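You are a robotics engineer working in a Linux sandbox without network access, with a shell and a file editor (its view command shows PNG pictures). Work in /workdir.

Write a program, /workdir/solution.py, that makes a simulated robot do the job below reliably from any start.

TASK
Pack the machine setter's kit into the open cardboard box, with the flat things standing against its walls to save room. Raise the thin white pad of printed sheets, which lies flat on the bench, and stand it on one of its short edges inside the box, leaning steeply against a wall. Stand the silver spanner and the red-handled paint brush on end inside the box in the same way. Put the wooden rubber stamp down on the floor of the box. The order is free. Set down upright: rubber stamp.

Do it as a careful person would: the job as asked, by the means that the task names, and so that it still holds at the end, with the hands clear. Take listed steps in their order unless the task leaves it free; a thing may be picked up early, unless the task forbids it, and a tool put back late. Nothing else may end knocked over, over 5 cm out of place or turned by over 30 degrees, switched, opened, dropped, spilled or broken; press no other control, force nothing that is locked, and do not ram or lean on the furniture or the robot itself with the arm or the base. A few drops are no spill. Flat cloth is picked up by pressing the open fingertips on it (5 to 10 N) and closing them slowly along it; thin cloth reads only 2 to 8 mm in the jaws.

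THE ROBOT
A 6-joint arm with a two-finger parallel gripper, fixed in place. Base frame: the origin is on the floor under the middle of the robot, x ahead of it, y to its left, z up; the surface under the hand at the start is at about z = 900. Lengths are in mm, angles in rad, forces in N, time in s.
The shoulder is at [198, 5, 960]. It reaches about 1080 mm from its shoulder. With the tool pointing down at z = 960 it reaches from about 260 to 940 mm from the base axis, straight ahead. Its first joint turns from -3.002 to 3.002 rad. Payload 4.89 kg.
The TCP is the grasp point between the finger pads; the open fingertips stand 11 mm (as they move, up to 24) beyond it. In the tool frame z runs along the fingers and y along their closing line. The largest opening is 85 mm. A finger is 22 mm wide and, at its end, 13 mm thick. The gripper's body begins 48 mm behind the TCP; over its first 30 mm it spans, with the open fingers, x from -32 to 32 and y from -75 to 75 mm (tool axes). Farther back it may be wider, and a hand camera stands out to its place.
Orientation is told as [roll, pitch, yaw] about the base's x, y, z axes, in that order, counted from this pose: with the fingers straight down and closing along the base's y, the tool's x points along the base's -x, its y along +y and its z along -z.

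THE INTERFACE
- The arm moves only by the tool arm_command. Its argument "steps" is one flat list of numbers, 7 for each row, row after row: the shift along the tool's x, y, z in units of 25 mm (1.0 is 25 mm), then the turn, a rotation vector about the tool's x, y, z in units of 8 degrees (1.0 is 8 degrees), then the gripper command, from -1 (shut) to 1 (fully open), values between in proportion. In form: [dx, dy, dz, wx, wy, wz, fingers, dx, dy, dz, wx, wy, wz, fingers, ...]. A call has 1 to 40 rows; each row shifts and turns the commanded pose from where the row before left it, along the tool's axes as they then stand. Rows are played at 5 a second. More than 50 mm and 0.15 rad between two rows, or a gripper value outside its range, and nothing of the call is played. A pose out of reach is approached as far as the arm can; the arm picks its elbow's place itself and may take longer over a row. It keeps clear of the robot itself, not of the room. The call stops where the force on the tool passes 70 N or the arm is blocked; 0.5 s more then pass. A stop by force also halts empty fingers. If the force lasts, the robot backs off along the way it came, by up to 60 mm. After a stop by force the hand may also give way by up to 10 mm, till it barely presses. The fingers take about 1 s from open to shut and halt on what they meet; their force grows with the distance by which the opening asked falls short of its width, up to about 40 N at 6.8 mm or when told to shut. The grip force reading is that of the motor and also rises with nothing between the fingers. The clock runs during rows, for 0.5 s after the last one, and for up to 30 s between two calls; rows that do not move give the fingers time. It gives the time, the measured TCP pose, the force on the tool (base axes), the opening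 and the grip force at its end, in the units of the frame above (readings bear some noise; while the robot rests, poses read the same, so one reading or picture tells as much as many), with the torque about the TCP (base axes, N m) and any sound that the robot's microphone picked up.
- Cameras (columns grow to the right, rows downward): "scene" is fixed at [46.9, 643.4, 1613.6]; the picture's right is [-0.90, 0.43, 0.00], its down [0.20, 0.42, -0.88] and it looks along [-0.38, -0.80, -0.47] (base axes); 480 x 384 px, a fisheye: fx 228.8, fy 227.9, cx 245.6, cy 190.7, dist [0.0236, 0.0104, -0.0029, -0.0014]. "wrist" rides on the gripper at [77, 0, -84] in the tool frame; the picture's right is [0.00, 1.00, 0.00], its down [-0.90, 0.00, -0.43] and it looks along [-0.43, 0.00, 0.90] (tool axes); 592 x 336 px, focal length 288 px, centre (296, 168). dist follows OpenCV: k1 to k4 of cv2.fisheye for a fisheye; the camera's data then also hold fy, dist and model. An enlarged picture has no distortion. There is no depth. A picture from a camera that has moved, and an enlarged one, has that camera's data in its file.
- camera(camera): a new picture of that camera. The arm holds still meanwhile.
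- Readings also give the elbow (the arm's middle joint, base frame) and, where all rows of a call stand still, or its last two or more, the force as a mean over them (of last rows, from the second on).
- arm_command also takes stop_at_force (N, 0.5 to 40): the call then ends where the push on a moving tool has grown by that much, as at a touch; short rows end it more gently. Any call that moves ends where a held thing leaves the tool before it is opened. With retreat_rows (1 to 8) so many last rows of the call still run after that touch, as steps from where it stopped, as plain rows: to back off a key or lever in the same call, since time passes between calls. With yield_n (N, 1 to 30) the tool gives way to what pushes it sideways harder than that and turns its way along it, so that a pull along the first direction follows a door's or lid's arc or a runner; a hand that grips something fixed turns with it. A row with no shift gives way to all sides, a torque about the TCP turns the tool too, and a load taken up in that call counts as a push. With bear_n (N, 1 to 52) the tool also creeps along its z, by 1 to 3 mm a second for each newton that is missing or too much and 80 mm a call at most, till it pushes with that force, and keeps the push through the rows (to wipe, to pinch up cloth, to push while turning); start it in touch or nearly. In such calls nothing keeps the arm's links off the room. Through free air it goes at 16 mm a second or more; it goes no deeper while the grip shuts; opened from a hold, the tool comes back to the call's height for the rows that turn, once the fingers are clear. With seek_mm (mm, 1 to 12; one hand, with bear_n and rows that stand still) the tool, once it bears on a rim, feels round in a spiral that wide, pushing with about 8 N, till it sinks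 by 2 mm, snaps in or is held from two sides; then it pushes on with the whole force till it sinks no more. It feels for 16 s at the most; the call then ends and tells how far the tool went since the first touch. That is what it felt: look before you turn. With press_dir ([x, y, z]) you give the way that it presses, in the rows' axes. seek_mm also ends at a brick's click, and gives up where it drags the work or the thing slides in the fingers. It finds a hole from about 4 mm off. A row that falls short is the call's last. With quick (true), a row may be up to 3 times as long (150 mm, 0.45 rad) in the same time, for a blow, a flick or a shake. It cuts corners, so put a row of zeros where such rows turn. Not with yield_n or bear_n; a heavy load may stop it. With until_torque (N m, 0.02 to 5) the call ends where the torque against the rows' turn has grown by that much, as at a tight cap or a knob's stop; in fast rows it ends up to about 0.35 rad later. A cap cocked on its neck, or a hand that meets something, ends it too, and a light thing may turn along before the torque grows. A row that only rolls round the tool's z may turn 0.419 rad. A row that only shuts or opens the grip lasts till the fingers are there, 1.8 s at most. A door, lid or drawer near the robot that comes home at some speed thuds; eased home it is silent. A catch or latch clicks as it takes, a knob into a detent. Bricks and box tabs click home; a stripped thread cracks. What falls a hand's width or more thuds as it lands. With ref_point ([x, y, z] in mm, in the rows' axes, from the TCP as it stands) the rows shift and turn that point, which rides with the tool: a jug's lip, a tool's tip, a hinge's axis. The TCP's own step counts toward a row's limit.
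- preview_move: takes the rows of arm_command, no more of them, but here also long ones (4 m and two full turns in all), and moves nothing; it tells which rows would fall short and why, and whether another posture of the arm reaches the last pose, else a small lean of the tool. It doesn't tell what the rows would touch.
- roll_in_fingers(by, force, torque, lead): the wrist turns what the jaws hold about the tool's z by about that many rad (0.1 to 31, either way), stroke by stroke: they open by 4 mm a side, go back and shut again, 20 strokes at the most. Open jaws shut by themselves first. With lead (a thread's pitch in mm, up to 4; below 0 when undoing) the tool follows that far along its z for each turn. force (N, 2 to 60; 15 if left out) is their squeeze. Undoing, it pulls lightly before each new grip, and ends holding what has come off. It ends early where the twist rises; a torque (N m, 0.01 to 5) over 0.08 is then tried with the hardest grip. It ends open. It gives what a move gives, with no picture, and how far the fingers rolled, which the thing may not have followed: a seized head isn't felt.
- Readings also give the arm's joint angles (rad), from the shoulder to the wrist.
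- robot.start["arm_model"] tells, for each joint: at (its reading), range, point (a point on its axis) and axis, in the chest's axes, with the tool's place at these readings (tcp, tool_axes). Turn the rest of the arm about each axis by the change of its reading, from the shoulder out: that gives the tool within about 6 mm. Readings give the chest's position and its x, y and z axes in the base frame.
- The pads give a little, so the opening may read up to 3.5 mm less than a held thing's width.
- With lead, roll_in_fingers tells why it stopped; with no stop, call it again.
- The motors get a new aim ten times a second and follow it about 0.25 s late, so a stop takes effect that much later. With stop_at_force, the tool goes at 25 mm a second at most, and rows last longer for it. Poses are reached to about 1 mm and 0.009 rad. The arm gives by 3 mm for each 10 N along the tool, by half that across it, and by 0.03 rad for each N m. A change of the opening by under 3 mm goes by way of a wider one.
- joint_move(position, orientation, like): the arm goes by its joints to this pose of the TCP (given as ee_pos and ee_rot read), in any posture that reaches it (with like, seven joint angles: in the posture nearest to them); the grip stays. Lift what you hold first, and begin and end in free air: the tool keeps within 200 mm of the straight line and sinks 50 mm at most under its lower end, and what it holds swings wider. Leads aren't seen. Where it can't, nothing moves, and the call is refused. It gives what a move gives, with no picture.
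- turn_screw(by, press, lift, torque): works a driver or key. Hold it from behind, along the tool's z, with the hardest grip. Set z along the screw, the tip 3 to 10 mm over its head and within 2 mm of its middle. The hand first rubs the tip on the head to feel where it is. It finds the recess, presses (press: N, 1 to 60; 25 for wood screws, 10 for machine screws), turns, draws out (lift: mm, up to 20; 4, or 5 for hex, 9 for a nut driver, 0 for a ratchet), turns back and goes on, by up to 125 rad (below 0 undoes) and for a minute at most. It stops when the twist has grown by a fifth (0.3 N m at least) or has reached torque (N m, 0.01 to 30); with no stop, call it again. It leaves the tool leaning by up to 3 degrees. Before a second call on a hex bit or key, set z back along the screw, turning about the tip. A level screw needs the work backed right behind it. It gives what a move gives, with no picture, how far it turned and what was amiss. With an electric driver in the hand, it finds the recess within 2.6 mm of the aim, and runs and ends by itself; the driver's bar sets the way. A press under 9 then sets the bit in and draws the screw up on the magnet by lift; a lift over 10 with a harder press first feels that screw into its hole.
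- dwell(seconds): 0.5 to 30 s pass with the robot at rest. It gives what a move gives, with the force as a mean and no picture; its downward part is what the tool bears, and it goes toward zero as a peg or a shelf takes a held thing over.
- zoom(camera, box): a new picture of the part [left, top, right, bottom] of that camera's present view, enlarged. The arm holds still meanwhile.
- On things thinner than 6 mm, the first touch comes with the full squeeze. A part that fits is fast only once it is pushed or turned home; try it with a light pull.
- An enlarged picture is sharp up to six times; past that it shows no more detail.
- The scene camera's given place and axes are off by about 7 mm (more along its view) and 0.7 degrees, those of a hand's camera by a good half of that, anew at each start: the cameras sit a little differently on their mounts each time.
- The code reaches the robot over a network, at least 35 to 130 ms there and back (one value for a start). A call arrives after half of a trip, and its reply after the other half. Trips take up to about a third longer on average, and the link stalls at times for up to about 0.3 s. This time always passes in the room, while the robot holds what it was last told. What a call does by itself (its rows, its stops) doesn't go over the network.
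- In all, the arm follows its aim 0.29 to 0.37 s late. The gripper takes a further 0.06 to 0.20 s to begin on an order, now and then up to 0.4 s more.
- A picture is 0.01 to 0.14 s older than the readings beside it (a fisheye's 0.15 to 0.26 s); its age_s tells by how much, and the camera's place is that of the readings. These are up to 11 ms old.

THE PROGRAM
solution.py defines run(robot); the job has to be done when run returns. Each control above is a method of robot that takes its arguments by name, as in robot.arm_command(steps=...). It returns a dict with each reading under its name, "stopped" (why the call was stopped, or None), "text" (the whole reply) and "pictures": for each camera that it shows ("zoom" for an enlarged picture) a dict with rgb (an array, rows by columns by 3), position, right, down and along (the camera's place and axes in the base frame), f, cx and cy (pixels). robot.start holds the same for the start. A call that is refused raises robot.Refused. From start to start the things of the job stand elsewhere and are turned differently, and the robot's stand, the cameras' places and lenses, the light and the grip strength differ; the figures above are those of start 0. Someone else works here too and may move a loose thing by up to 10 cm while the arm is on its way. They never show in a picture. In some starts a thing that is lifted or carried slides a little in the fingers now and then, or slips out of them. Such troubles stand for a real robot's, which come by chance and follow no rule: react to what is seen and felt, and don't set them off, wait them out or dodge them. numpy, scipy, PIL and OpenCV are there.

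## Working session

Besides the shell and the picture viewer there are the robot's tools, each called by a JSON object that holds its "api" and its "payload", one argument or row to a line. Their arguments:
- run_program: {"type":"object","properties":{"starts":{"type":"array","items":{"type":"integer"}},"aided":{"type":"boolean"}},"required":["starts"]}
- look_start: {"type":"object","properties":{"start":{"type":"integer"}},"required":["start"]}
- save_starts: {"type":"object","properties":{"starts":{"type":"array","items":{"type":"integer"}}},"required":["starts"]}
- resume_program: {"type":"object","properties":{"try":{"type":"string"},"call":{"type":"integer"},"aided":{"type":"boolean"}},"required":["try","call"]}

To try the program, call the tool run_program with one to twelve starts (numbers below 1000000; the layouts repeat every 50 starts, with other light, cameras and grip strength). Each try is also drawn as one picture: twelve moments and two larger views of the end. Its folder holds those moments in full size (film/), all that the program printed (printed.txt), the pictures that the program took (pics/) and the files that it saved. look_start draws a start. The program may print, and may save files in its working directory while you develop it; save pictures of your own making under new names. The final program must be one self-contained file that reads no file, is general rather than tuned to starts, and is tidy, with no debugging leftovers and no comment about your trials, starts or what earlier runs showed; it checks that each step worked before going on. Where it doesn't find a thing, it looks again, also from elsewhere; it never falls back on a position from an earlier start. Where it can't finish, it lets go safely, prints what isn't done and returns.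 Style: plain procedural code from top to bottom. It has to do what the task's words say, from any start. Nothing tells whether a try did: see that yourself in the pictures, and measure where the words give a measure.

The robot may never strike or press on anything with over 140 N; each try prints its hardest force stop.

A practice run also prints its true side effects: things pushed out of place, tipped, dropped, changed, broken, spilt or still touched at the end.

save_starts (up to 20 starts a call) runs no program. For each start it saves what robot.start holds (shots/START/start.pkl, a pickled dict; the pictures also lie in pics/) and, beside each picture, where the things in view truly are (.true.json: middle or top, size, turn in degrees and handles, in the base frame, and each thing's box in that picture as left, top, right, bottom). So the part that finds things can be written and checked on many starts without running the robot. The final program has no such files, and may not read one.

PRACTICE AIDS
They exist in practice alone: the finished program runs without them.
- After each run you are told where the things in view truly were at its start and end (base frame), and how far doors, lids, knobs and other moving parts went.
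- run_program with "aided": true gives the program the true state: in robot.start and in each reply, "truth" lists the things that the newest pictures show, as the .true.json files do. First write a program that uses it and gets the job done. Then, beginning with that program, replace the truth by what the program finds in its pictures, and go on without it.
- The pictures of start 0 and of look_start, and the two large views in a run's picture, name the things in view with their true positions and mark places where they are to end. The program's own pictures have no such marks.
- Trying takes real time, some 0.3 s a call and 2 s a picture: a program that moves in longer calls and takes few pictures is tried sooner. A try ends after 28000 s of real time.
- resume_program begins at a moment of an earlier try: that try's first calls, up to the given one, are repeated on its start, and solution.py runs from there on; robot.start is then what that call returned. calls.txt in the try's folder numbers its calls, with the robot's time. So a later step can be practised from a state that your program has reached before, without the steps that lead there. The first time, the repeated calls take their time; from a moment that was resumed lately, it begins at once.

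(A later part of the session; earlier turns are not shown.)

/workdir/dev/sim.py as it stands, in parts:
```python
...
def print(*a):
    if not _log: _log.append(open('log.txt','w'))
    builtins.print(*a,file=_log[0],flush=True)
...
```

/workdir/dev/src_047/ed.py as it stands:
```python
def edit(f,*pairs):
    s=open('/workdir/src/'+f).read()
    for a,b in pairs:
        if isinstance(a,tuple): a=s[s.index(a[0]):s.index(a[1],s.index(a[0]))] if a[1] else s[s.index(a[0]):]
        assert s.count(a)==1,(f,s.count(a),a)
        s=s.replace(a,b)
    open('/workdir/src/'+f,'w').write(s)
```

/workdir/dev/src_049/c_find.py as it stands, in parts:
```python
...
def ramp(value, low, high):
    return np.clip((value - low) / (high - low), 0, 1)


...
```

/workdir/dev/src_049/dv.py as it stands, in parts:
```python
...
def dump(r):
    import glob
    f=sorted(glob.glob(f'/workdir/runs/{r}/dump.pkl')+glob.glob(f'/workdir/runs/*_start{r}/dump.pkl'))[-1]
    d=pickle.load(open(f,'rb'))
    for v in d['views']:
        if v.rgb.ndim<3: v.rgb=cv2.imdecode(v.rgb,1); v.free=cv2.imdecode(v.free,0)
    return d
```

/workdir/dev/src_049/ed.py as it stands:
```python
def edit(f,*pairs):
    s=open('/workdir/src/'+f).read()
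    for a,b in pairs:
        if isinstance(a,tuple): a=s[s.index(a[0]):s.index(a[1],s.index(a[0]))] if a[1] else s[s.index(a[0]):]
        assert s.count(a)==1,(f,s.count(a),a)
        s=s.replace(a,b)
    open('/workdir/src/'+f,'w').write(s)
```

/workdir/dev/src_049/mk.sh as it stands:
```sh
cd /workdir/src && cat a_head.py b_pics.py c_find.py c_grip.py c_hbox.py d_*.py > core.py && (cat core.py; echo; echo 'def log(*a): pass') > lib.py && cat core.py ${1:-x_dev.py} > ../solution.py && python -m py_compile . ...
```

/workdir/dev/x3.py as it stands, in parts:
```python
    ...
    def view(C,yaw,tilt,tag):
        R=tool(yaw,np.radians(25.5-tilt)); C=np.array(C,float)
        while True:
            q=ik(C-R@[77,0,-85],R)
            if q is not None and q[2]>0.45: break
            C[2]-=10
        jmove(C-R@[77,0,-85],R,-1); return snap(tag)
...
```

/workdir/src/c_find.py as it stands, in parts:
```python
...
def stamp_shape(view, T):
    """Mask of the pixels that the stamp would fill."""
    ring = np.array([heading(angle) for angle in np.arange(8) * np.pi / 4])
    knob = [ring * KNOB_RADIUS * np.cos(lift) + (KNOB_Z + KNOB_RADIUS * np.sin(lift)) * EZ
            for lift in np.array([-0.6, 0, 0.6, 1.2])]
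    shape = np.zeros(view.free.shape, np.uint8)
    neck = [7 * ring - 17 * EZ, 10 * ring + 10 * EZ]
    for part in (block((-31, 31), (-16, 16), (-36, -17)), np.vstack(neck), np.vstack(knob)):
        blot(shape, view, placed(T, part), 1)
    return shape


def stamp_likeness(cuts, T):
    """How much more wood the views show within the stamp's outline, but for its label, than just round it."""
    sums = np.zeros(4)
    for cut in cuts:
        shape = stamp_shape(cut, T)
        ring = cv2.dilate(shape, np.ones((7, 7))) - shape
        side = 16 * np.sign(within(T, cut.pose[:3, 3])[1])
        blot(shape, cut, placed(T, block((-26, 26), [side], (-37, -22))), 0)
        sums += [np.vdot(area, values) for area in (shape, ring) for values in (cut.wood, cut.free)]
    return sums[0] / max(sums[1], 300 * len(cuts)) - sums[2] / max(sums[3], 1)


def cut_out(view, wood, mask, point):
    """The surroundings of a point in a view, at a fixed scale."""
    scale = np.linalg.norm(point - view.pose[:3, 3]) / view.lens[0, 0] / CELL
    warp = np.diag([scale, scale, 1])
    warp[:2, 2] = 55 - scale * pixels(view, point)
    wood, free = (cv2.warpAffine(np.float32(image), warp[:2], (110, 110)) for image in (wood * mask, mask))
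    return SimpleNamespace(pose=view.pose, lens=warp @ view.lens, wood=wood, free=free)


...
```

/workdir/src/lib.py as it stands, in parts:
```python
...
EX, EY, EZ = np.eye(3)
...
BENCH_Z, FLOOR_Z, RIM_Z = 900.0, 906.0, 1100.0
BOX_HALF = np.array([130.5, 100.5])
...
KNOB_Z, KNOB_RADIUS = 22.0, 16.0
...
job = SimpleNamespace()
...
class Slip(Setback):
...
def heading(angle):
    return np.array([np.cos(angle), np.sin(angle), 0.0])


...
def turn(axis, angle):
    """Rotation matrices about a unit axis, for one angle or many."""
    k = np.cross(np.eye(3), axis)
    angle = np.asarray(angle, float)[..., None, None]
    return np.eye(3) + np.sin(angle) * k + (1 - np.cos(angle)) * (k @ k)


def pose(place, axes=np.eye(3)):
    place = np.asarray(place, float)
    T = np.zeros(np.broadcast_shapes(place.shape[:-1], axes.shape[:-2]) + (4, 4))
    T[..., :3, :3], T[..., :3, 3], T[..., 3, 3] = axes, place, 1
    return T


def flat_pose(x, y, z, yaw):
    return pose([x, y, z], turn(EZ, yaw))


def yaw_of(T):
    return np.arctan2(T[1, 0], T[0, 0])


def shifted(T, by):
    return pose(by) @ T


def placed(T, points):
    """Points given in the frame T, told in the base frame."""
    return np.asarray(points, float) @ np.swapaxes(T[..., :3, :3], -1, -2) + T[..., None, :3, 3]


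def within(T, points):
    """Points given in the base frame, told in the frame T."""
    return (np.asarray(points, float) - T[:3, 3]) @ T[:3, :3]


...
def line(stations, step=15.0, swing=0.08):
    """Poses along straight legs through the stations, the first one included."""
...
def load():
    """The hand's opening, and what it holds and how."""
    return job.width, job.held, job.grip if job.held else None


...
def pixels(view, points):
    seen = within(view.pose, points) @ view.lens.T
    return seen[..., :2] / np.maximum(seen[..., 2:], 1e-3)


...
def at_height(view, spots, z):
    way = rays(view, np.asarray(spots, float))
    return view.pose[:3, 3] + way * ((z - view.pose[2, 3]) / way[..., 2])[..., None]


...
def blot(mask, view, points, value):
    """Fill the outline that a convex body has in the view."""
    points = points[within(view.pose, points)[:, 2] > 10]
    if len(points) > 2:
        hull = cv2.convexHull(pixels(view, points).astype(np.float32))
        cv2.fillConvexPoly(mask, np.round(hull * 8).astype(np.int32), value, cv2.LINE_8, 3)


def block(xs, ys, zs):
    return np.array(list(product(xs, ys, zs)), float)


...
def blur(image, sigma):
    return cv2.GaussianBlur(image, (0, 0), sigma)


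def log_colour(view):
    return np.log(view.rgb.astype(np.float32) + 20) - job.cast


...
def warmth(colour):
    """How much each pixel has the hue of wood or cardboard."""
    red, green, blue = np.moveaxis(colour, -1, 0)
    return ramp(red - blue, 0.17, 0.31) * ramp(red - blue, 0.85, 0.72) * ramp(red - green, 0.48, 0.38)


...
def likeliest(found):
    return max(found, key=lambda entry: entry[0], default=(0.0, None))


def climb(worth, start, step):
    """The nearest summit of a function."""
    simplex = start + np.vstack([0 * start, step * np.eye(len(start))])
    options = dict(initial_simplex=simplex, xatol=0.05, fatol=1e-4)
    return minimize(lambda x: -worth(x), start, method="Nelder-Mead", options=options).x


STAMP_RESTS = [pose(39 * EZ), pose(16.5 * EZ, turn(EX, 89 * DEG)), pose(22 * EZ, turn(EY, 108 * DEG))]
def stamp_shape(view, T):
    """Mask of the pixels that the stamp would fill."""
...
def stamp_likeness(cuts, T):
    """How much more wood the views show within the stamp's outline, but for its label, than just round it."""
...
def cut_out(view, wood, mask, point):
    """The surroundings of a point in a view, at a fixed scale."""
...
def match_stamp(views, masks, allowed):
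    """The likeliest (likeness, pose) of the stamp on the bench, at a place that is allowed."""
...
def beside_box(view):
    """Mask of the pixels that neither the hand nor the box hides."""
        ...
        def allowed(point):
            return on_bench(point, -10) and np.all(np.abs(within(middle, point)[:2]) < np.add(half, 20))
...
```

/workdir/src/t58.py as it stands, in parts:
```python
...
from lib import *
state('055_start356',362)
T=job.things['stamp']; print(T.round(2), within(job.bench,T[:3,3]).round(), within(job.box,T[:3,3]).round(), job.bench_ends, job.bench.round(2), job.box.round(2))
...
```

View /workdir/tmp.png

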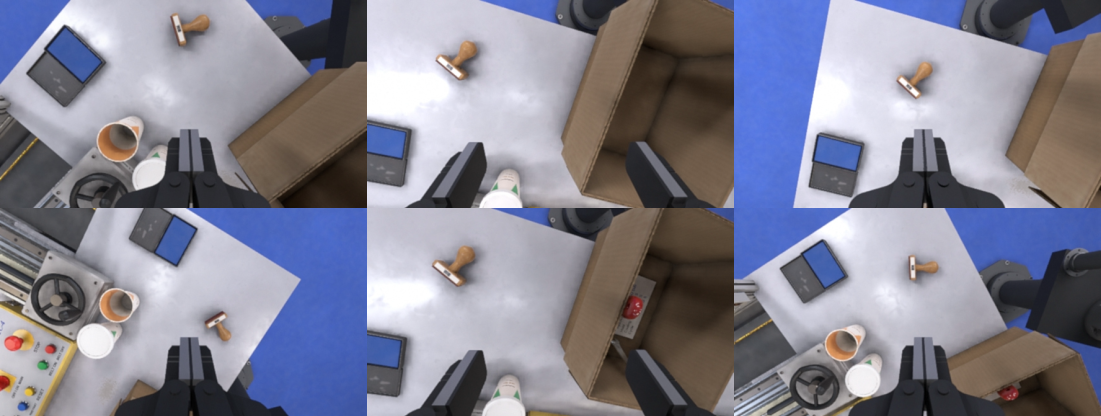

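```bash
cd /workdir/src; sh mk.sh >/dev/null 2>&1; cat > t59.py <<'EOF'
from dv import *
from lib import *
import lib
d=dump('055_start356'); job.__dict__.update(d['job'])
for n in (17,23,41,98,104,120,121,143):
    v=d['views'][n]; t=v.tr['stamp']; job.box=v.box
    wood=warmth(blur(log_colour(v),0.7)); mask=beside_box(v)
    c=np.array(t['centre']); cut=cut_out(v,wood,mask,c)
    T=flat_pose(c[0],c[1],900,np.radians(t['yaw']+180))@STAMP_RESTS[1]
    t0=time.time(); l,F=match_stamp([v],[mask],lambda p:np.linalg.norm(p[:2]-c[:2])<100)
    print(n,'true',round(stamp_likeness([cut],T),2),'found',round(l,2),(F[:3,3]-c).round(),round(np.degrees(yaw_of(F))),round(time.time()-t0,2))
    sh=stamp_shape(cut,T)
    ims=globals().setdefault('ims',[]); ims.append(np.dstack([cut.wood*255,sh*120+0*cut.wood,cut.wood*255]).astype(np.uint8))
cv2.imwrite('/workdir/tmp.png',np.hstack(ims))
EOF
python t59.py
```

```text
17 true 0.63 found 0.54 [ 0.  5. 23.] 103 0.14
23 true 0.67 found 0.59 [ 4. -0.  6.] -62 0.23
41 true 0.64 found 0.66 [-2.  3. 23.] 108 0.22
98 true 0.66 found 0.55 [ 1.  7. 23.] 97 0.18
104 true 0.67 found 0.6 [ 4. -1.  6.] -62 0.17
120 true 0.63 found 0.66 [-2.  4. 23.] 105 0.19
121 true 0.62 found 0.54 [-1.  7. 23.] 106 0.18
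143 true 0.64 found 0.65 [-1.  4. 23.] 109 0.21
```

View /workdir/tmp.png

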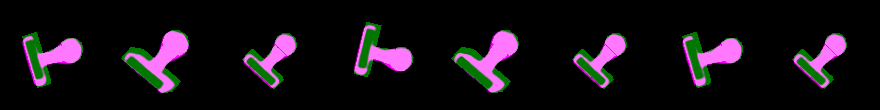

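```bash
cd /workdir/src; cat > t60.py <<'EOF'
from dv import *
from lib import *
d=dump('055_start356'); job.__dict__.update(d['job']); ims=[]
for n in (23,104,17):
    v=d['views'][n]; t=v.tr['stamp']; c=np.array(t['centre'])
    T=flat_pose(c[0],c[1],900,np.radians(t['yaw']+180))@STAMP_RESTS[1]
    wood=warmth(blur(log_colour(v),0.7)); cut=cut_out(v,wood,beside_box(v),c)
    x=climb(lambda x: stamp_likeness([cut],flat_pose(x[0],x[1],900,x[2]/25)@STAMP_RESTS[1]),np.array([c[0],c[1],25*np.radians(t['yaw']+180)]),3.)
    T2=flat_pose(x[0],x[1],900,x[2]/25)@STAMP_RESTS[1]; print(stamp_likeness([cut],T2),within(T,T2[:3,3]).round(1))
    X,Z=np.meshgrid(np.arange(-45,45,.25),np.arange(45,-45,-.25))
    im=cv2.remap(v.rgb,pixels(v,placed(T,np.dstack([X,16+0*X,Z]))).astype(np.float32),None,cv2.INTER_CUBIC)
    for z in (-39,-30,-20,-10): cv2.line(im,(0,int((45-z)*4)),(40,int((45-z)*4)),(0,255,0),1)
    for x in (-30,-20,0,20,30): cv2.line(im,(int((45+x)*4),340),(int((45+x)*4),360),(0,255,0),1)
    ims.append(im)
cv2.imwrite('/workdir/tmp.png',np.hstack(ims)[...,::-1])
EOF
python t60.py; ls ../data | head -20; head -30 t44.py t45.py
```

```text
0.7605901256883196 [-0.4  0.  -2.3]
0.7628579001014465 [-0.   0.  -2.7]
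0.7681331778817101 [-0.6  0.1 -3.1]
bench.pkl
box2.pkl
box2c.pkl
cal0.pkl
cal12.pkl
cal17.pkl
cal20.pkl
cal23.pkl
cal27.pkl
cal28.pkl
cal43.pkl
cal5.pkl
cal9.pkl
cups.pkl
flat_spanner.pkl
held2_brush.pkl
held2_spanner.pkl
held_spanner.pkl
inbox.pkl
raw0.pkl
==> t44.py <==
from dv import *
from lib import *
out=pickle.load(open('/workdir/runs/045_start226/touch.pkl','rb'))
img=np.full((700,1400,3),255,np.uint8); cols=[(255,0,0),(0,160,0),(0,0,255),(200,0,200),(0,160,160),(0,0,0)]
for (q,b0,b1,st),col in zip(out,cols):
    q=q-[0,0.006,0,0,0,0]
    job.box=flat_pose(*b0[0][:2],900,np.radians(b0[1]))
    c=arm_frames(q[None])[1]; sh,outer,elbow=c[0,:3]; side=(outer-elbow)/SIDE_STEP; al=unit(outer-sh); F=pose(outer,np.column_stack([al,side,np.cross(al,side)]))
    rim=placed(job.box,outline('box',0,600)*[1,1,0]+[0,0,200]); p=within(F,rim)
    links,r=link_balls(c); d=from_box(links[0])-r
    print(q[:2].round(3),'model room',d.min().round(1),d.argmin(), 'radial',np.hypot(np.maximum(p[:,0],0),p[:,2]).min().round())
    for a,s,n in p:
        rad=np.hypot(max(a,0),n)
        if rad<130 and -150<s<150: cv2.circle(img,(int(350+2.2*s),int(50+4*rad)),2,col,-1)
        if -150<a<150 and -150<s<150: cv2.circle(img,(int(1050+2.2*a),int(50-4*n)),2,col,-1)
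for k in range(-140,141,20):
    cv2.line(img,(int(350+2.2*k),0),(int(350+2.2*k),700),(220,220,220)); cv2.putText(img,str(k),(int(340+2.2*k),20),0,0.35,(0,0,0)); cv2.putText(img,str(k),(int(1040+2.2*k),20),0,0.35,(0,0,0))
for k in range(0,141,10): cv2.line(img,(0,50+4*k),(1400,50+4*k),(220,220,220)); cv2.putText(img,str(k),(0,50+4*k),0,0.4,(0,0,0))
cv2.imwrite('/workdir/tmp.png',img)

==> t45.py <==
from dv import *
from lib import *
import lib
def lb(corners, R=(56,40,32), I=(-36,40,28), main=62):
    shoulder, outer, elbow, cuff, wrist, centre = np.moveaxis(corners, 1, 0)
    side = (outer - elbow) / SIDE_STEP
    n = np.cross(side, unit(outer - shoulder))
    r1 = R[0]*side+R[1]*n; r2=I[0]*side+I[1]*n
    links = [(shoulder, outer, 10, main, main), (outer, elbow, 4, 60, 60), (elbow, cuff, 10, 58, 48),
             (cuff, wrist, 4, 61, 44), (wrist + 0.24 * (wrist - centre), centre, 4, 46, 45),
             (shoulder + r1, outer + r1, 14, R[2], R[2]),(shoulder + r2, outer + r2, 14, I[2], I[2])]
    return (np.concatenate([np.linspace(a, b, count, axis=1) for a, b, count, *_ in links], 1),
            np.concatenate([np.linspace(first, last, count) for *_, count, first, last in links]))
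img=np.full((700,1400,3),255,np.uint8); cols=[(255,0,0),(0,160,0),(0,0,255),(200,0,200),(0,160,160),(0,0,0)]
for run in ('045','046'):
  out=pickle.load(open(f'/workdir/runs/{run}_start226/touch.pkl','rb'))
  for (q,b0,b1,st),col in zip(out,cols):
    q=q-[0,0.006,0,0,0,0]
    job.box=flat_pose(*b0[0][:2],900,np.radians(b0[1]))
    c=arm_frames(q[None])[1]; sh,outer,elbow=c[0,:3]; side=(outer-elbow)/SIDE_STEP; al=unit(outer-sh); F=pose(outer,np.column_stack([al,side,np.cross(al,side)]))
    rim=placed(job.box,outline('box',0,600)*[1,1,0]+[0,0,200]); p=within(F,rim)
    links,r=link_balls(c); d=from_box(links[0])-r
    l2,r2=lb(c); d2=from_box(l2[0])-r2
    print(run,q[:2].round(3),st,'old',d.min().round(1),d.argmin(),'new',d2.min().round(1),d2.argmin(), b0,b1)
    for a,s,n in p:
        if a<0 and -150<s<150 and abs(n)<140: cv2.circle(img,(int(350+2.2*s),int(50+4*abs(n))),2,col,-1 if run=='045' else 1)
        if -450<a<150 and -100<s<100: cv2.circle(img,(int(1250+1.2*a),int(50+4*abs(n))),2,col,-1 if run=='045' else 1)
for k in range(-140,141,20):
    cv2.line(img,(int(350+2.2*k),0),(int(350+2.2*k),700),(220,220,220)); cv2.putText(img,str(k),(int(340+2.2*k),20),0,0.35,(0,0,0))
for k in range(0,141,10): cv2.line(img,(0,50+4*k),(1400,50+4*k),(220,220,220)); cv2.putText(img,str(k),(0,50+4*k),0,0.4,(0,0,0))
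```

View /workdir/tmp.png

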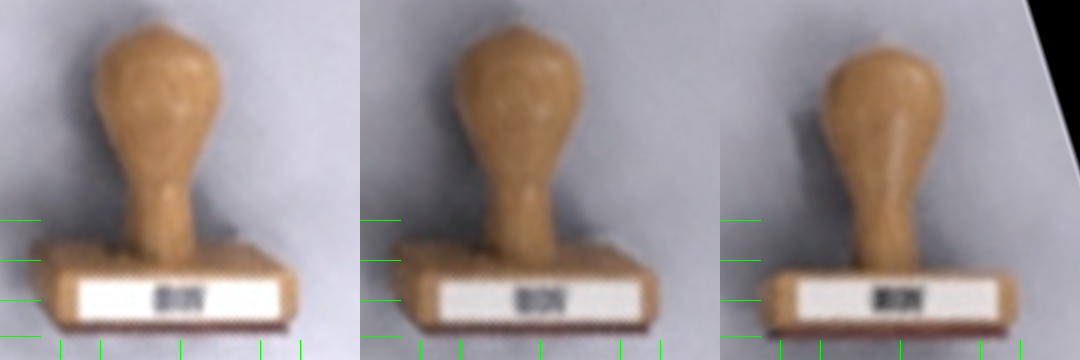

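```bash
cd /workdir/src; cat > t61.py <<'EOF'
# collect single views of the stamp on the bench
from dv import *
from lib import *
import glob,os
out=[]
for f in sorted(glob.glob('/workdir/runs/0[345]*/dump.pkl')):
    L=open(f.replace('dump.pkl','log.txt')).read()
    if 'tilt 89' not in L and 'tilt 108' not in L and 'tilt 91' not in L and len(out)>150: continue
    try: d=pickle.load(open(f,'rb'))
    except Exception as e: continue
    job.__dict__.update(d['job']); seen=[]
    for v in d['views']:
        t=getattr(v,'tr',{}).get('stamp')
        if not t or v.held or getattr(v,'box',None) is None or t['centre'][2]>945 or t['centre'][2]<900: continue
        c=np.array(t['centre']); job.box=v.box
        if np.all(np.abs(within(v.box,c)[:2])<BOX_HALF+30): continue
        u=pixels(v,c)
        if not(50<u[0]<540 and 40<u[1]<290) or within(v.pose,c)[2]>620: continue
        key=(round(c[0]/20),round(c[1]/20))
        if seen.count(key)>=(1 if t['tilt']<5 else 4): continue
        if v.rgb.ndim==3: continue
        w=SimpleNamespace(**v.__dict__); w.rgb=cv2.imdecode(v.rgb,1); w.free=cv2.imdecode(v.free,0)
        m=beside_box(w)
        if m[int(u[1])-22:int(u[1])+22,int(u[0])-22:int(u[0])+22].mean()<0.97: continue
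        seen.append(key); v.run=f.split('/')[3]; v.cast=d['job']['cast']; v.things=None; v.truth=None
        out.append(v)
print(len(out),sum(v.tr['stamp']['tilt']>5 for v in out))
pickle.dump(out,open('/tmp/stamps.pkl','wb'))
EOF
python t61.py; ls -la /tmp/stamps.pkl; grep -n "cast" b_pics.py; grep -n "stamp_shape\|stamp_likeness\|STAMP_RESTS" *.py | grep -v "^t\|^core\|^lib\|^v"; cat c_grip.py | sed -n 1,161p
```

```text
192 82
-rw-r--r-- 1 agent agent 15345765 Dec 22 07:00 /tmp/stamps.pkl
76:    return np.log(view.rgb.astype(np.float32) + 20) - job.cast
184:    """Find the camera's colour cast from the grey of the bench."""
188:    job.cast = np.median(tints[pale], 0).astype(np.float32)
c_find.py:171:STAMP_RESTS = [pose(39 * EZ), pose(16.5 * EZ, turn(EX, 89 * DEG)), pose(22 * EZ, turn(EY, 108 * DEG))]
c_find.py:174:def stamp_shape(view, T):
c_find.py:186:def stamp_likeness(cuts, T):
c_find.py:190:        shape = stamp_shape(cut, T)
c_find.py:223:        rests = STAMP_RESTS + [shifted(STAMP_RESTS[1], 15 * EY)]
c_find.py:224:        trials = [(stamp_likeness(cuts, flat_pose(*seed[:2], BENCH_Z, yaw) @ rest), yaw, rest)
c_find.py:230:                T = stand(climb(lambda x: stamp_likeness(cuts, stand(x)), np.array([*seed[:2], 25 * yaw]), 5.0))
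c_find.py:231:                found.append((stamp_likeness(cuts, T), T))
c_hbox.py:98:    rests = [rest[:3, :3] for rest in STAMP_RESTS] if name == "stamp" else [np.eye(3)]


def box_in_place(views):
    """Whether the box's rim shows where it is thought to be, on each side that the views see from within."""
    rim = shifted(job.box, (RIM_Z - BENCH_Z) * EZ)
    rings = np.array([outline("box", grown, 240) for grown in range(-9, 10, 3)])
    points, normals = placed(rim, rings * [1, 1, 0]), rings[0, :, 2]
    steps, counts = 0, 0
    for view in views:
        spots = pixels(view, points)
        x, y = (rings[0, :, :2] - within(rim, view.pose[:3, 3])[:2]).T
        from_within = x * np.cos(normals) + y * np.sin(normals) > 15
        seen = from_within & (sample(np.float32(beside_held(view)), spots).min(0) > 0.99)
        wood = sample(warmth(blur(log_colour(view), 0.7)), spots)
        steps, counts = steps + (wood[:-2] - wood[2:]) * seen, counts + seen
    sides = [side for side in np.round(normals / (np.pi / 2)) % 4 == np.arange(4)[:, None] if counts[side].sum() > 8]
    contrasts = [steps[:, side].sum(1).max() / counts[side].sum() for side in sides]
    log("rim", np.array(contrasts) * 100)
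    return min(contrasts, default=0) > SURE["rim"]


def close_looks(name, rest=np.eye(3)):
    """What a thing, tipped by `rest`, looks like from near: rows of x, y, direction, trait, weight and z."""
    def circle(x, radius, span=3.0, middle=np.pi):
        angles = middle + np.linspace(-span, span, 20)
        return np.column_stack([x + radius * np.cos(angles), radius * np.sin(angles), angles])

    rim = outline(name.split()[0], -0.5 * (name == "brush"), 120)
    if name.startswith("spanner"):
        notch = placed(flat_pose(74, 0, 105 * DEG, 15 * DEG), block(range(-1, 12, 2), (-6.5, 6.5), [0]))
        cues = [("edge", 0.25, rim[np.abs(rim[:, 0] + 3) < 58], 0.5), ("edge", 0.1, notch, 1),
                ("edge", 0.35, circle(74, 14.3, 2.5, 195 * DEG), 1.5),
                ("edge", 0.05, circle(74.5, 6.2, 1.0, 195 * DEG), 2),
                ("edge", 0.15, circle(-76.5, 10.5), 3), ("edge", 0.2, circle(-76.5, 7.3), 2)]
        if name == "spanner back":
            return probe_rows(cues) * [1, -1, -1, 1, 1.15, 1]
        for weight, xs in ((0.15, range(41, 49)), (0.15, range(-27, 13, 2)), (-0.25, [*range(16, 37, 2), 52, 54, 56]),
                           (-0.05, range(-45, -31, 2))):
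            cues += [(trait, weight, block(xs, (-1.5, 1.5), [0]), 1.5) for trait in ("edge", "busy")]
    elif name == "brush":
        handle = (rim[:, 0] > -100) & (rim[:, 0] < 12)
        across = np.arange(-18, 19, 4)
        cues = [("edge", 0.35, rim[rim[:, 0] > -100], 1.5), ("edge", 0.15, circle(-96.5, 13, 1.3), 10),
                ("edge", 0.1, block([14], across, [0]), 8.5), ("edge", 0.1, block([52.5], across, [0]), 7),
                ("edge", 0.15, circle(-100.5, 3.4), 9),
                ("red", 0.25, outline(name, -2.5, 120)[handle], 1.5),
                ("red", -0.25, outline(name, 1.5, 120)[handle], 1.5),
                ("red", 0.1, block([11.5], across, [0]), 8.5), ("red", -0.1, block([16.5], across, [0]), 8.5)]
    elif name.startswith("pad"):
        cues = [("edge", 1.0, rim, 3)]
    else:
        corners, knob = block((-31, 31), (-16, 16), (-36, -22)) @ rest.T, KNOB_Z * rest[:, 2]
        top = corners[np.argsort(corners[:, 2])[4:]]
        rim[:, :2] = rim[:, :2] * np.ptp(top[:, :2], axis=0) / SIZE[name][:2] + top[:, :2].mean(0)
        cues = [("edge", 0.6, rim[np.linalg.norm(rim[:, :2] - knob[:2], axis=1) > 21], top[:, 2].mean()),
                ("edge", 0.4, circle(0, KNOB_RADIUS) + knob * [1, 1, 0], knob[2])]
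        if rest[2, 2] < 0.5:
            way = np.arctan2(knob[1], knob[0])
            neck = [(x, side * np.interp(x, [-6, 16], [8, 15]), way + side * (1.57 + 0.3 * (x > -6)))
                    for x, side in product(range(-18, 17, 4), (-1, 1))]
            cues[1:] = [("edge", 0.15, circle(0, KNOB_RADIUS, 1.6, way) + knob * [1, 1, 0], knob[2]),
                        ("edge", 0.25, neck @ turn(EZ, way).T, 0)]
        if rest[2, 2] < -0.1:
            rubber = block((-22, -8, 6), (-8, 8), [-39]) @ rest.T
            cues += [("red", 0.03, [point * [1, 1, 0]], point[2]) for point in rubber]
    return probe_rows(cues)


def close_maps(view, mask, boxed=False):
    """Maps of the first five TRAITS in a view, and two of edge direction.

    In the box, fine edges count more than shading, and warm and pale are measured against the cardboard.
    """
    colour = blur(log_colour(view), 0.6)
    grey = colour.mean(2, keepdims=True)
    traits = traits_of(colour - grey + 3.5 * (grey - blur(grey, 2.0)[..., None]) if boxed else colour, 0)
    if boxed:
        tint = colour[..., 0] - colour[..., 2]
        tint -= np.median(tint[mask > 0])
        traits[2] = ramp(tint, 0.04, 0.13) * ramp(colour[..., 0] - colour[..., 1], 0.48, 0.38)
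        traits[3] = ramp(-tint, 0.04, 0.14)
    return np.dstack(traits[[0, 1, 2, 3, 4, -2, -1]]) * mask[..., None]


def close_likeness(looks, view, maps, poses):
    """How well a thing that has these looks fits the maps of a view, for each of these poses."""
    points = looks[:, [0, 1, 5]]
    ahead = points + np.column_stack([-np.sin(looks[:, 2]), np.cos(looks[:, 2]), 0 * looks[:, 2]])
    spots = pixels(view, placed(poses, points))
    u, v = np.moveaxis(unit(pixels(view, placed(poses, ahead)) - spots), -1, 0)
    values = sample(maps, spots)
    values[..., 5] = values[..., 5] * (v * v - u * u) - values[..., 6] * 2 * u * v + 0.25 * (1 - values[..., 0])
    return values[:, np.arange(len(looks)), np.minimum(looks[:, 3], 5).astype(int)] @ looks[:, 4]


def faces(name):
    """The looks that a thing can have: the pad and the spanner look different from behind."""
    return (name, name + " back") if name in ("pad", "spanner") else (name,)


def fit_close(name, view, poses_for, grids, costs):
    """The likeliest (likeness, numbers) for a thing, among the poses that poses_for makes of rows of numbers.

    grids holds the values to try for each number, and costs how much less likely a unit of it is.
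    """
    looks, maps = [close_looks(face) for face in faces(name)], close_maps(view, view.free)

    def likeness(numbers):
        poses = poses_for(numbers)
        return np.max([close_likeness(face, view, maps, poses) for face in looks], 0) - np.abs(numbers) @ costs

    steps = np.array([grid[1] - grid[0] for grid in grids])
    trials = np.array(list(product(*grids)))
    scores = np.concatenate([likeness(part) for part in np.array_split(trials, len(trials) // 1000 + 1)])
    fits = [climb(lambda x: likeness(x[None] * steps)[0], trial / steps, 0.7) * steps
            for trial in trials[np.argsort(-scores)[:6]]]
    return likeliest((likeness(fit[None])[0], fit) for fit in fits)


def closer_look(view, guesses):
    """Close fits (likeness, pose) of the spanner near these guesses, either way round."""
    grids = [np.arange(-14, 15, 2), np.arange(-3, 4, 1.5), np.arange(-2, 3)]
    distinct = [T for k, T in enumerate(guesses) if all(between(T, other) > 15 for other in guesses[:k])]
    for T, flip in product(distinct, (0, np.pi)):
        def poses(numbers):
            return T @ flat_pose(0, 0, 0, flip) @ pose(numbers * [1, 1, 0], turn(EZ, numbers[:, 2] * DEG))
        likeness, numbers = fit_close("spanner", view, poses, grids, np.zeros(3))
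        yield likeness - 0.06, poses(numbers[None])[0]


def grip_seen(view, doubt):
    """How the spanner or the brush now sits in the fingers, in which it can pivot and slide: (likeness, grip)."""
    pivot = pose(within(job.grip, [0, 0, tip_z(job.width) - 4]) * EX)
    centred = pose(job.grip[:3, 3] * [1, 0, 1], tool_axes(job.grip[:3, 2] * [1, 0, 1], job.grip[:3, 1] * EY))

    def grips(numbers):
        pitch, yaw, along, aside = numbers.T
        swing = pose(np.zeros(3), turn(EY, pitch * DEG) @ turn(EZ, yaw * DEG))
        return centred @ pivot @ swing @ pose(np.outer(along, EX) + np.outer(aside, EY)) @ np.linalg.inv(pivot)

    grids = [np.arange(-10, 37, 2), np.arange(-3, 4, 1.5), np.arange(-15, 31, 3), np.arange(-1, 2)]
    costs = doubt * np.array([0.002, 0.003, 0.001, 0.01])
    likeness, numbers = fit_close(job.held, view, lambda numbers: view.tool @ grips(numbers), grids, costs)
    job.dbg = numbers
    return likeness, grips(numbers[None])[0]


def seen_in_box(name, view):
    """How a packed thing stands, near where it was left: (likeness, pose)."""
    rest = job.things[name]
    foot = rest[:3, 3] - SIZE[name][0] / 2 * rest[2, 0] * rest[:3, 0]

    def poses(numbers):
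        x, y, yaw, lean = numbers.T
        swing = turn(EZ, yaw * DEG) @ turn(rest[:3, 1], lean * DEG)
        return pose(foot + np.outer(x, EX) + np.outer(y, EY), swing) @ shifted(rest, -foot)

    grids = [np.arange(-15, 16, 2.5), np.arange(-15, 16, 2.5), np.arange(-6, 7, 6), np.arange(-6, 7, 2)]
    likeness, numbers = fit_close(name, view, poses, grids, [0.002, 0.002, 0.003, 0.003])
    job.dbg = numbers
    return likeness, poses(numbers[None])[0]
```

```bash
cd /workdir/src; cat > t62.py <<'EOF'
from dv import *
from lib import *
import lib
V=pickle.load(open('/tmp/stamps.pkl','rb'))
for v in V: v.rgb=cv2.imdecode(v.rgb,1); v.free=cv2.imdecode(v.free,0)
def shape2(view, T):
    ring = np.array([heading(angle) for angle in np.arange(8) * np.pi / 4])
    rings = [radius * ring + z * EZ for radius, z in ((8, -22), (8, -3), (15, 17), (16, 25), (13, 33), (5, 38))]
    shape = np.zeros(view.free.shape, np.uint8)
    for part in (block((-31, 31), (-16, 16), (-36, -22)), np.vstack(rings[:2]), np.vstack(rings[1:])):
        blot(shape, view, placed(T, part), 1)
    return shape
def ev(tag):
    R=[]
    for v in V:
        t=v.tr['stamp']; c=np.array(t['centre']); job.box=v.box; job.cast=v.cast
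        l,F=match_stamp([v],[beside_box(v)],lambda p:np.linalg.norm(p[:2]-c[:2])<100)
        if F is None: R.append((t['tilt'],0,0,0,0)); continue
        tl=np.degrees(np.arccos(F[2,2])); ok=abs(tl-t['tilt'])<10
        R.append((t['tilt'],l,ok,np.linalg.norm((F[:3,3]-c)[:2]),abs((np.degrees(yaw_of(F))-t['yaw']+90)%180-90)))
    R=np.array(R,float)
    for lo,hi in((-1,5),(80,100),(100,120)):
        r=R[(R[:,0]>lo)&(R[:,0]<=hi)]; g=r[r[:,2]>0]
        print(tag,lo,len(r),'right rest',int(r[:,2].sum()),'lik pct',np.percentile(r[:,1],[0,5,20,50]).round(2),'pos',np.percentile(g[:,3],[50,90,100]).round(1),'yaw',np.percentile(g[:,4],[50,90,100]).round(1))
    return R
if __name__=='__main__':
    ev('old'); lib.stamp_shape=shape2; ev('new')
EOF
python t62.py
```

```text
old -1 110 right rest 109 lik pct [0.4  0.84 0.88 0.9 ] pos [2.1 3.3 5. ] yaw [ 2.3  4.9 13.4]
old 80 72 right rest 42 lik pct [0.49 0.52 0.59 0.76] pos [2.8 3.9 5.8] yaw [0.7 2.2 3.6]
old 100 10 right rest 9 lik pct [0.64 0.64 0.67 0.77] pos [3.5 5.2 5.3] yaw [1.7 4.1 5. ]
new -1 110 right rest 109 lik pct [0.48 0.86 0.9  0.92] pos [1.8 3.  4.2] yaw [1.7 3.6 6.5]
new 80 72 right rest 48 lik pct [0.5  0.53 0.6  0.86] pos [1.9 3.2 6.1] yaw [0.4 1.2 1.7]
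new 100 10 right rest 8 lik pct [0.45 0.54 0.7  0.84] pos [3.3 5.8 6.4] yaw [1.  1.9 2.3]
```

```bash
cd /workdir/src; cat > t63.py <<'EOF'
from t62 import *
import t62
def mk(nbest,alongs,nyaw):
  def match_stamp(views, masks, allowed):
    woods = [warmth(blur(log_colour(view), 0.7)) for view in views]
    seeds = []
    for view, mask, wood in zip(views, masks, woods):
        blobs = cv2.morphologyEx(np.uint8(wood > 0.5) * mask, cv2.MORPH_OPEN, np.ones((3, 3)))
        _, _, stats, middles = cv2.connectedComponentsWithStats(blobs)
        for area, point in zip(stats[1:, 4], at_height(view, middles[1:], BENCH_Z + 30)):
            area *= (within(view.pose, point)[2] / view.lens[0, 0]) ** 2
            if 900 < area < 7000 and allowed(point) and all(np.linalg.norm(point - seed) > 15 for seed in seeds):
                seeds.append(point)
    found = []
    for seed in seeds:
        order = np.argsort([np.linalg.norm(view.pose[:3, 3] - seed) for view in views])
        cuts = [cut_out(views[k], woods[k], masks[k], seed) for k in order]
        cuts = [cut for cut in cuts if cut.free[40:70, 40:70].mean() > 0.4][:4]
        for rest in STAMP_RESTS:
            def stand(x):
                return flat_pose(x[0], x[1], BENCH_Z, x[2] / 25) @ rest
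            def likeness(x):
                return stamp_likeness(cuts, stand(x))
            trials = [np.array([*(seed - back * turn(EZ, yaw) @ rest[:3, 2])[:2], 25 * yaw])
                      for back, yaw in product(alongs, np.arange(nyaw) * 2*np.pi / nyaw)]
            for trial in sorted(trials, key=likeness)[-nbest:]:
                if likeness(trial) > 0.25:
                    fit = climb(likeness, trial, 5.0)
                    found.append((likeness(fit), stand(fit)))
    return likeliest(found)
  return match_stamp
lib.stamp_shape=shape2
for a in ((2,(0,12),12),(2,(0,12),18),(3,(0,12),18)):
    t62.match_stamp=mk(*a); t0=time.time(); R=ev(str(a)); print(time.time()-t0)
for v,r in zip(V,R):
    if not r[2] or r[1]<0.68: print(v.run,v.n,r.round(2))
EOF
python t63.py
```

```text
(2, (0, 12), 12) -1 110 right rest 109 lik pct [0.48 0.86 0.9  0.92] pos [1.7 3.2 4.4] yaw [1.7 3.6 5.2]
(2, (0, 12), 12) 80 72 right rest 66 lik pct [0.51 0.58 0.82 0.86] pos [1.9 3.3 6.4] yaw [0.4 1.2 1.8]
(2, (0, 12), 12) 100 10 right rest 9 lik pct [0.46 0.55 0.7  0.84] pos [2.8 5.7 6. ] yaw [ 1.1 10.  40.8]
56.136897563934326
(2, (0, 12), 18) -1 110 right rest 109 lik pct [0.48 0.86 0.9  0.92] pos [1.7 3.1 4.4] yaw [1.6 3.4 6.6]
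(2, (0, 12), 18) 80 72 right rest 65 lik pct [0.52 0.58 0.82 0.86] pos [1.9 3.3 6.1] yaw [0.5 1.5 2.1]
(2, (0, 12), 18) 100 10 right rest 9 lik pct [0.46 0.54 0.7  0.84] pos [2.9 5.9 6.6] yaw [ 1.4 10.4 42.6]
58.66611361503601
(3, (0, 12), 18) -1 110 right rest 109 lik pct [0.48 0.86 0.9  0.92] pos [1.7 3.1 4.4] yaw [1.6 3.4 6.6]
(3, (0, 12), 18) 80 72 right rest 67 lik pct [0.53 0.59 0.84 0.86] pos [2.  3.3 6.1] yaw [0.5 1.3 1.7]
(3, (0, 12), 18) 100 10 right rest 9 lik pct [0.46 0.54 0.7  0.84] pos [2.9 5.8 6.6] yaw [ 1.4 10.4 42.6]
77.7264313697815
034_start150 43 [89.    0.64  0.    5.13 72.38]
035_start153 18 [89.    0.59  1.    2.33  0.82]
035_start160 18 [89.    0.59  0.    6.5  83.62]
041_start175 71 [89.    0.53  0.    9.78 74.17]
041_start175 73 [89.    0.54  0.   12.56 84.71]
041_start176 25 [ 0.    0.48  0.   18.31 11.19]
041_start176 49 [89.    0.59  0.    9.71 56.22]
041_start186 17 [89.    0.62  1.    3.04  0.93]
041_start192 12 [0.   0.62 1.   1.3  3.96]
042_start208 18 [110.     0.65   0.     6.65   0.25]
054_start346 0 [108.     0.46   1.     1.45  42.63]
```

```bash
cd /workdir/src; cat > t64.py <<'EOF'
from t62 import *
lib.stamp_shape=shape2
want=[('034_start150',43),('035_start153',18),('035_start160',18),('041_start175',71),('041_start175',73),('041_start176',25),('041_start176',49),('041_start186',17),('042_start208',18),('054_start346',0)]
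a=[];b=[]
for v in V:
    if (v.run,v.n) in want:
        t=v.tr['stamp']; c=np.array(t['centre']); job.box=v.box; job.cast=v.cast
        wood=warmth(blur(log_colour(v),0.7)); cut=cut_out(v,wood,beside_box(v),c)
        best=max((stamp_likeness([cut],flat_pose(c[0],c[1],900,np.radians(t['yaw']+f))@r),f) for f in (0,180) for r in STAMP_RESTS); print(v.run,best)
        rgb=np.dstack([cut_out(v,np.float32(v.rgb[...,k]),v.free*0+1,c).wood for k in range(3)])
        a.append(rgb[...,::-1]); b.append(np.dstack([cut.wood*255]*3))
cv2.imwrite('/workdir/tmp.png',np.vstack([np.hstack(a),np.hstack(b)]).astype(np.uint8))
EOF
python t64.py
```

```text
034_start150 (np.float64(0.7159062621929526), 0)
035_start153 (np.float64(0.5292482964216034), 180)
035_start160 (np.float64(0.7757707208764254), 0)
041_start175 (np.float64(0.7065376052949406), 0)
041_start175 (np.float64(0.7140203429246115), 0)
041_start176 (np.float64(0.20139112140783705), 180)
041_start176 (np.float64(0.7731187791877229), 180)
041_start186 (np.float64(0.564443207192909), 180)
042_start208 (np.float64(0.6114698549099978), 180)
054_start346 (np.float64(0.6898383051262544), 0)
```

View /workdir/tmp.png

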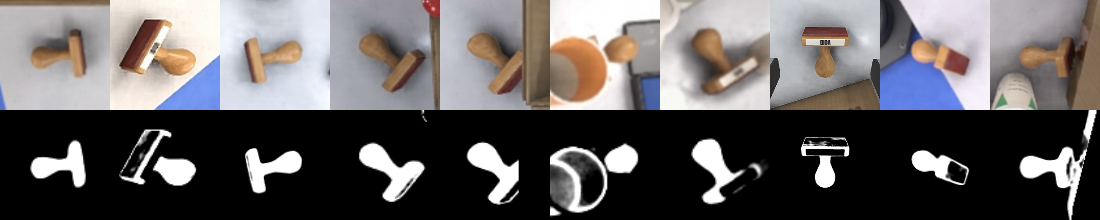

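```bash
cd /workdir/src; cp -r /workdir/src /workdir/dev/src_056 2>/dev/null; cat > /tmp/e.py <<'EOF'
from ed import edit
edit('c_find.py',
('''    knob = [ring * KNOB_RADIUS * np.cos(lift) + (KNOB_Z + KNOB_RADIUS * np.sin(lift)) * EZ
            for lift in np.array([-0.6, 0, 0.6, 1.2])]
    shape = np.zeros(view.free.shape, np.uint8)
    neck = [7 * ring - 17 * EZ, 10 * ring + 10 * EZ]
    for part in (block((-31, 31), (-16, 16), (-36, -17)), np.vstack(neck), np.vstack(knob)):
''','''    rings = [radius * ring + z * EZ for radius, z in ((8, -22), (8, -3), (15, 17), (16, 25), (13, 33), (5, 38))]
    shape = np.zeros(view.free.shape, np.uint8)
    for part in (block((-31, 31), (-16, 16), (-36, -22)), np.vstack(rings[:2]), np.vstack(rings[1:])):
'''),
('''    """How much more wood the views show within the stamp's outline, but for its label, than just round it."""''',
'''    """How much more wood the views show within the stamp's outline, but for label and rubber, than just round it."""'''),
('''        side = 16 * np.sign(within(T, cut.pose[:3, 3])[1])
        blot(shape, cut, placed(T, block((-26, 26), [side], (-37, -22))), 0)
''','''        _, side, up = within(T, cut.pose[:3, 3])
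        blot(shape, cut, placed(T, block((-26, 26), [16 * np.sign(side)], (-37, -24))), 0)
        if up < -39:
            blot(shape, cut, placed(T, block((-30, 30), (-15, 15), (-39, -36))), 0)
'''),
('''        rests = STAMP_RESTS + [shifted(STAMP_RESTS[1], 15 * EY)]
        trials = [(stamp_likeness(cuts, flat_pose(*seed[:2], BENCH_Z, yaw) @ rest), yaw, rest)
                  for rest, yaw in product(rests, np.arange(12) * np.pi / 6)]
        for likeness, yaw, rest in sorted(trials, key=lambda trial: -trial[0])[:4]:
            if likeness > 0.25:
                def stand(x):
                    return flat_pose(x[0], x[1], BENCH_Z, x[2] / 25) @ rest
                T = stand(climb(lambda x: stamp_likeness(cuts, stand(x)), np.array([*seed[:2], 25 * yaw]), 5.0))
                found.append((stamp_likeness(cuts, T), T))
    return likeliest(found)
''','''        found += [fit for rest in STAMP_RESTS for fit in stamp_fits(cuts, seed, rest)]
    return likeliest(found)
'''),
('''def match_stamp(views''','''def stamp_fits(cuts, seed, rest):
    """A few (likeness, pose) of the stamp, resting in a certain way, round a patch of wood on the bench."""
    def stand(x):
        return flat_pose(x[0], x[1], BENCH_Z, x[2] / 25) @ rest

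    def likeness(x):
        return stamp_likeness(cuts, stand(x))

    trials = [np.array([*(seed - back * turn(EZ, yaw) @ rest[:3, 2])[:2], 25 * yaw])
              for back, yaw in product((0, 9, 18) if rest[2, 2] < 0.5 else (0,), np.arange(12) * np.pi / 6)]
    fits = [climb(likeness, trial, 5.0) for trial in sorted(trials, key=likeness)[-3:] if likeness(trial) > 0.25]
    return [(likeness(fit), stand(fit)) for fit in fits]


def match_stamp(views'''))
EOF
PYTHONPATH=. python /tmp/e.py; sh mk.sh >/dev/null; cat > t63.py <<'EOF'
from t62 import *
t0=time.time(); R=ev('new'); print(time.time()-t0)
for v,r in zip(V,R):
    if not r[2] or r[1]<0.68: print(v.run,v.n,r.round(2))
# best false match
fl=[]
for v in V[::2]:
    c=np.array(v.tr['stamp']['centre']); job.box=v.box; job.cast=v.cast
    l,F=match_stamp([v],[beside_box(v)],lambda p:np.linalg.norm(p[:2]-c[:2])>100 and np.linalg.norm(p[:2]-c[:2])<400)
    fl.append(round(l,2))
print(sorted(fl)[-15:])
EOF
python t63.py
```

```text
new -1 110 right rest 107 lik pct [0.69 0.86 0.9  0.92] pos [1.7 2.9 4.7] yaw [1.8 3.4 5.3]
new 80 72 right rest 71 lik pct [0.78 0.81 0.83 0.86] pos [1.9 3.  5.9] yaw [0.6 1.4 2.2]
new 100 10 right rest 10 lik pct [0.61 0.69 0.79 0.88] pos [3.1 6.2 6.8] yaw [ 1.4  6.5 45.7]
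72.19945168495178
041_start176 25 [ 0.    0.69  0.   21.2  84.2 ]
041_start176 49 [89.    0.78  0.   28.42  0.21]
041_start192 12 [ 0.    0.78  0.   20.28  9.15]
049_start346 12 [ 0.    0.86  0.   16.29  3.53]
054_start346 0 [108.     0.61   1.     3.04  45.68]
[np.float64(0.48), np.float64(0.5), np.float64(0.51), np.float64(0.51), np.float64(0.55), np.float64(0.56), np.float64(0.57), np.float64(0.57), np.float64(0.6), np.float64(0.6), np.float64(0.63), np.float64(0.64), np.float64(0.66), np.float64(0.67), np.float64(0.79)]
```

```bash
cd /workdir/src; cat > /tmp/e.py <<'EOF'
from ed import edit
edit('c_find.py',
('''    """How much more wood the views show within the stamp's outline, but for label and rubber, than just round it."""''',
'''    """How much of the stamp's outline, but for its label, shows wood or red rubber, less the wood just round it."""'''),
('''        if up < -39:
            blot(shape, cut, placed(T, block((-30, 30), (-15, 15), (-39, -36))), 0)
        sums += [np.vdot(area, values) for area in (shape, ring) for values in (cut.wood, cut.free)]
''','''        if up < -39:
            blot(shape, cut, placed(T, block((-29, 29), (-14, 14), (-39, -36))), 2)
        fitting = np.where(shape == 2, cut.rubber, cut.wood)
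        sums += [np.vdot(area, values) for area in (shape > 0, ring) for values in (fitting, cut.free)]
'''),
('''def cut_out(view, wood, mask, point):''','''def cut_out(view, colour, mask, point):'''),
('''    wood, free = (cv2.warpAffine(np.float32(image), warp[:2], (110, 110)) for image in (wood * mask, mask))
    return SimpleNamespace(pose=view.pose, lens=warp @ view.lens, wood=wood, free=free)
''','''    wood, rubber, free = (cv2.warpAffine(np.float32(image * mask), warp[:2], (110, 110))
                          for image in (warmth(colour), ramp(colour[..., 0] - colour[..., 1], 0.3, 0.5), 1))
    return SimpleNamespace(pose=view.pose, lens=warp @ view.lens, wood=wood, rubber=rubber, free=free)
'''),
('''    woods = [warmth(blur(log_colour(view), 0.7)) for view in views]
    seeds = []
    for view, mask, wood in zip(views, masks, woods):
        blobs = cv2.morphologyEx(np.uint8(wood > 0.5) * mask''','''    colours = [blur(log_colour(view), 0.7) for view in views]
    seeds = []
    for view, mask, colour in zip(views, masks, colours):
        blobs = cv2.morphologyEx(np.uint8(warmth(colour) > 0.5) * mask'''),
('cut_out(views[k], woods[k], masks[k], seed)','cut_out(views[k], colours[k], masks[k], seed)'))
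EOF
PYTHONPATH=. python /tmp/e.py; sh mk.sh >/dev/null; sed -i 's/fl.append(round(l,2))/fl.append((round(float(l),2),v.run,v.n))/; s/\[-15:\]/[-6:]/' t63.py; python t63.py
```

```text
new -1 110 right rest 109 lik pct [0.37 0.86 0.9  0.92] pos [1.7 2.9 4.7] yaw [1.8 3.5 5.3]
new 80 72 right rest 65 lik pct [0.38 0.51 0.72 0.86] pos [1.9 2.9 5.9] yaw [0.5 1.2 6.1]
new 100 10 right rest 9 lik pct [0.45 0.55 0.74 0.82] pos [2.6 6.3 6.8] yaw [1.5 2.2 2.3]
72.96397423744202
034_start150 43 [89.    0.5   0.    6.64 83.76]
035_start160 18 [89.    0.59  0.    6.56 83.35]
041_start175 71 [89.    0.48  0.    8.5  87.79]
041_start175 72 [89.    0.47  0.    5.82 84.11]
041_start175 73 [89.    0.55  0.   13.81 85.48]
041_start176 25 [ 0.    0.37  0.   22.21  7.05]
041_start176 49 [89.    0.53  0.    4.31 79.29]
041_start176 52 [89.    0.63  1.    1.14  1.27]
041_start181 48 [89.    0.67  1.    2.15  1.91]
041_start181 49 [89.    0.68  1.    2.13  0.68]
041_start181 63 [89.    0.38  0.    9.08 77.08]
041_start192 12 [0.   0.62 1.   1.87 3.56]
042_start208 32 [110.     0.68   1.     3.96   2.21]
054_start346 0 [108.     0.45   0.     7.52  72.03]
[(0.51, '039_start198', 15), (0.51, '040_start171', 0), (0.52, '034_start152', 24), (0.57, '035_start164', 12), (0.57, '049_start349', 16), (0.79, '054_start346', 0)]
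```

```bash
cd /workdir/src; grep -n "def blot" -A8 b_pics.py; cat > t64.py <<'EOF'
from t62 import *
want=[('034_start150',43),('035_start160',18),('041_start175',71),('041_start175',73),('041_start176',49),('041_start181',48),('041_start181',63),('042_start208',32),('054_start346',0)]
a=[];b=[];e=[]
for v in V:
    if (v.run,v.n) in want:
        t=v.tr['stamp']; c=np.array(t['centre']); job.box=v.box; job.cast=v.cast
        col=blur(log_colour(v),0.7); cut=cut_out(v,col,beside_box(v),c)
        best=max((round(stamp_likeness([cut],flat_pose(c[0],c[1],900,np.radians(t['yaw']+f))@r),2),f,k) for f in (0,180) for k,r in enumerate(STAMP_RESTS))
        T=flat_pose(c[0],c[1],900,np.radians(t['yaw']+best[1]))@STAMP_RESTS[best[2]]
        print(v.run,best,within(T,v.pose[:3,3]).round())
        a.append(np.dstack([cut.wood*255,stamp_shape(cut,T)*120,cut.rubber*255]))
cv2.imwrite('/workdir/tmp.png',np.hstack(a).astype(np.uint8))
EOF
python t64.py
```

```text
46:def blot(mask, view, points, value):
47-    """Fill the outline that a convex body has in the view."""
48-    points = points[within(view.pose, points)[:, 2] > 10]
49-    if len(points) > 2:
50-        hull = cv2.convexHull(pixels(view, points).astype(np.float32))
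51-        cv2.fillConvexPoly(mask, np.round(hull * 8).astype(np.int32), value, cv2.LINE_8, 3)
52-
53-
54-def block(xs, ys, zs):
034_start150 (np.float64(0.59), 0, 1) [-232.  513.  -96.]
035_start160 (np.float64(0.64), 0, 1) [-12. 398. -91.]
041_start175 (np.float64(0.6), 0, 1) [-240.  522. -158.]
041_start175 (np.float64(0.72), 0, 1) [-188.  434. -201.]
041_start176 (np.float64(0.76), 180, 1) [380. 517.  81.]
041_start181 (np.float64(0.61), 180, 1) [-265.  513. -327.]
041_start181 (np.float64(0.63), 180, 1) [-282.  509. -343.]
042_start208 (np.float64(0.56), 180, 2) [-480. -157. -163.]
054_start346 (np.float64(0.62), 0, 2) [-380. -208. -125.]
```

View /workdir/tmp.png

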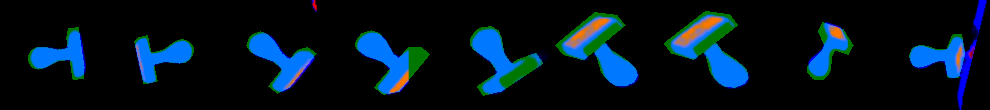

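```bash
cd /workdir/src; cat > /tmp/e.py <<'EOF'
from ed import edit
edit('c_find.py',
('fitting = np.where(shape == 2, cut.rubber, cut.wood)','fitting = np.maximum(cut.rubber * (shape == 2), cut.wood)'))
EOF
PYTHONPATH=. python /tmp/e.py; sh mk.sh >/dev/null; python t63.py
```

```text
new -1 110 right rest 109 lik pct [0.48 0.86 0.9  0.92] pos [1.7 2.9 4.7] yaw [1.8 3.5 5.3]
new 80 72 right rest 66 lik pct [0.5  0.58 0.79 0.86] pos [1.8 3.1 5.9] yaw [0.5 1.1 2.2]
new 100 10 right rest 9 lik pct [0.45 0.58 0.77 0.85] pos [2.7 6.3 6.8] yaw [1.  1.8 2. ]
77.74579739570618
034_start150 43 [89.    0.51  0.    9.78 77.07]
035_start160 18 [89.    0.59  0.    6.56 83.35]
041_start175 71 [89.    0.5   0.    8.18 83.14]
041_start175 72 [89.    0.65  0.    4.13 75.74]
041_start175 73 [89.    0.55  0.   13.81 85.48]
041_start176 25 [ 0.    0.48  0.   18.39 10.5 ]
041_start176 49 [89.    0.56  0.    9.95 55.44]
041_start192 12 [0.   0.62 1.   1.87 3.56]
054_start346 0 [108.     0.45   0.     7.52  72.03]
[(0.47, '043_start227', 11), (0.51, '039_start198', 15), (0.52, '034_start152', 24), (0.57, '035_start164', 12), (0.57, '049_start349', 16), (0.79, '054_start346', 0)]
```

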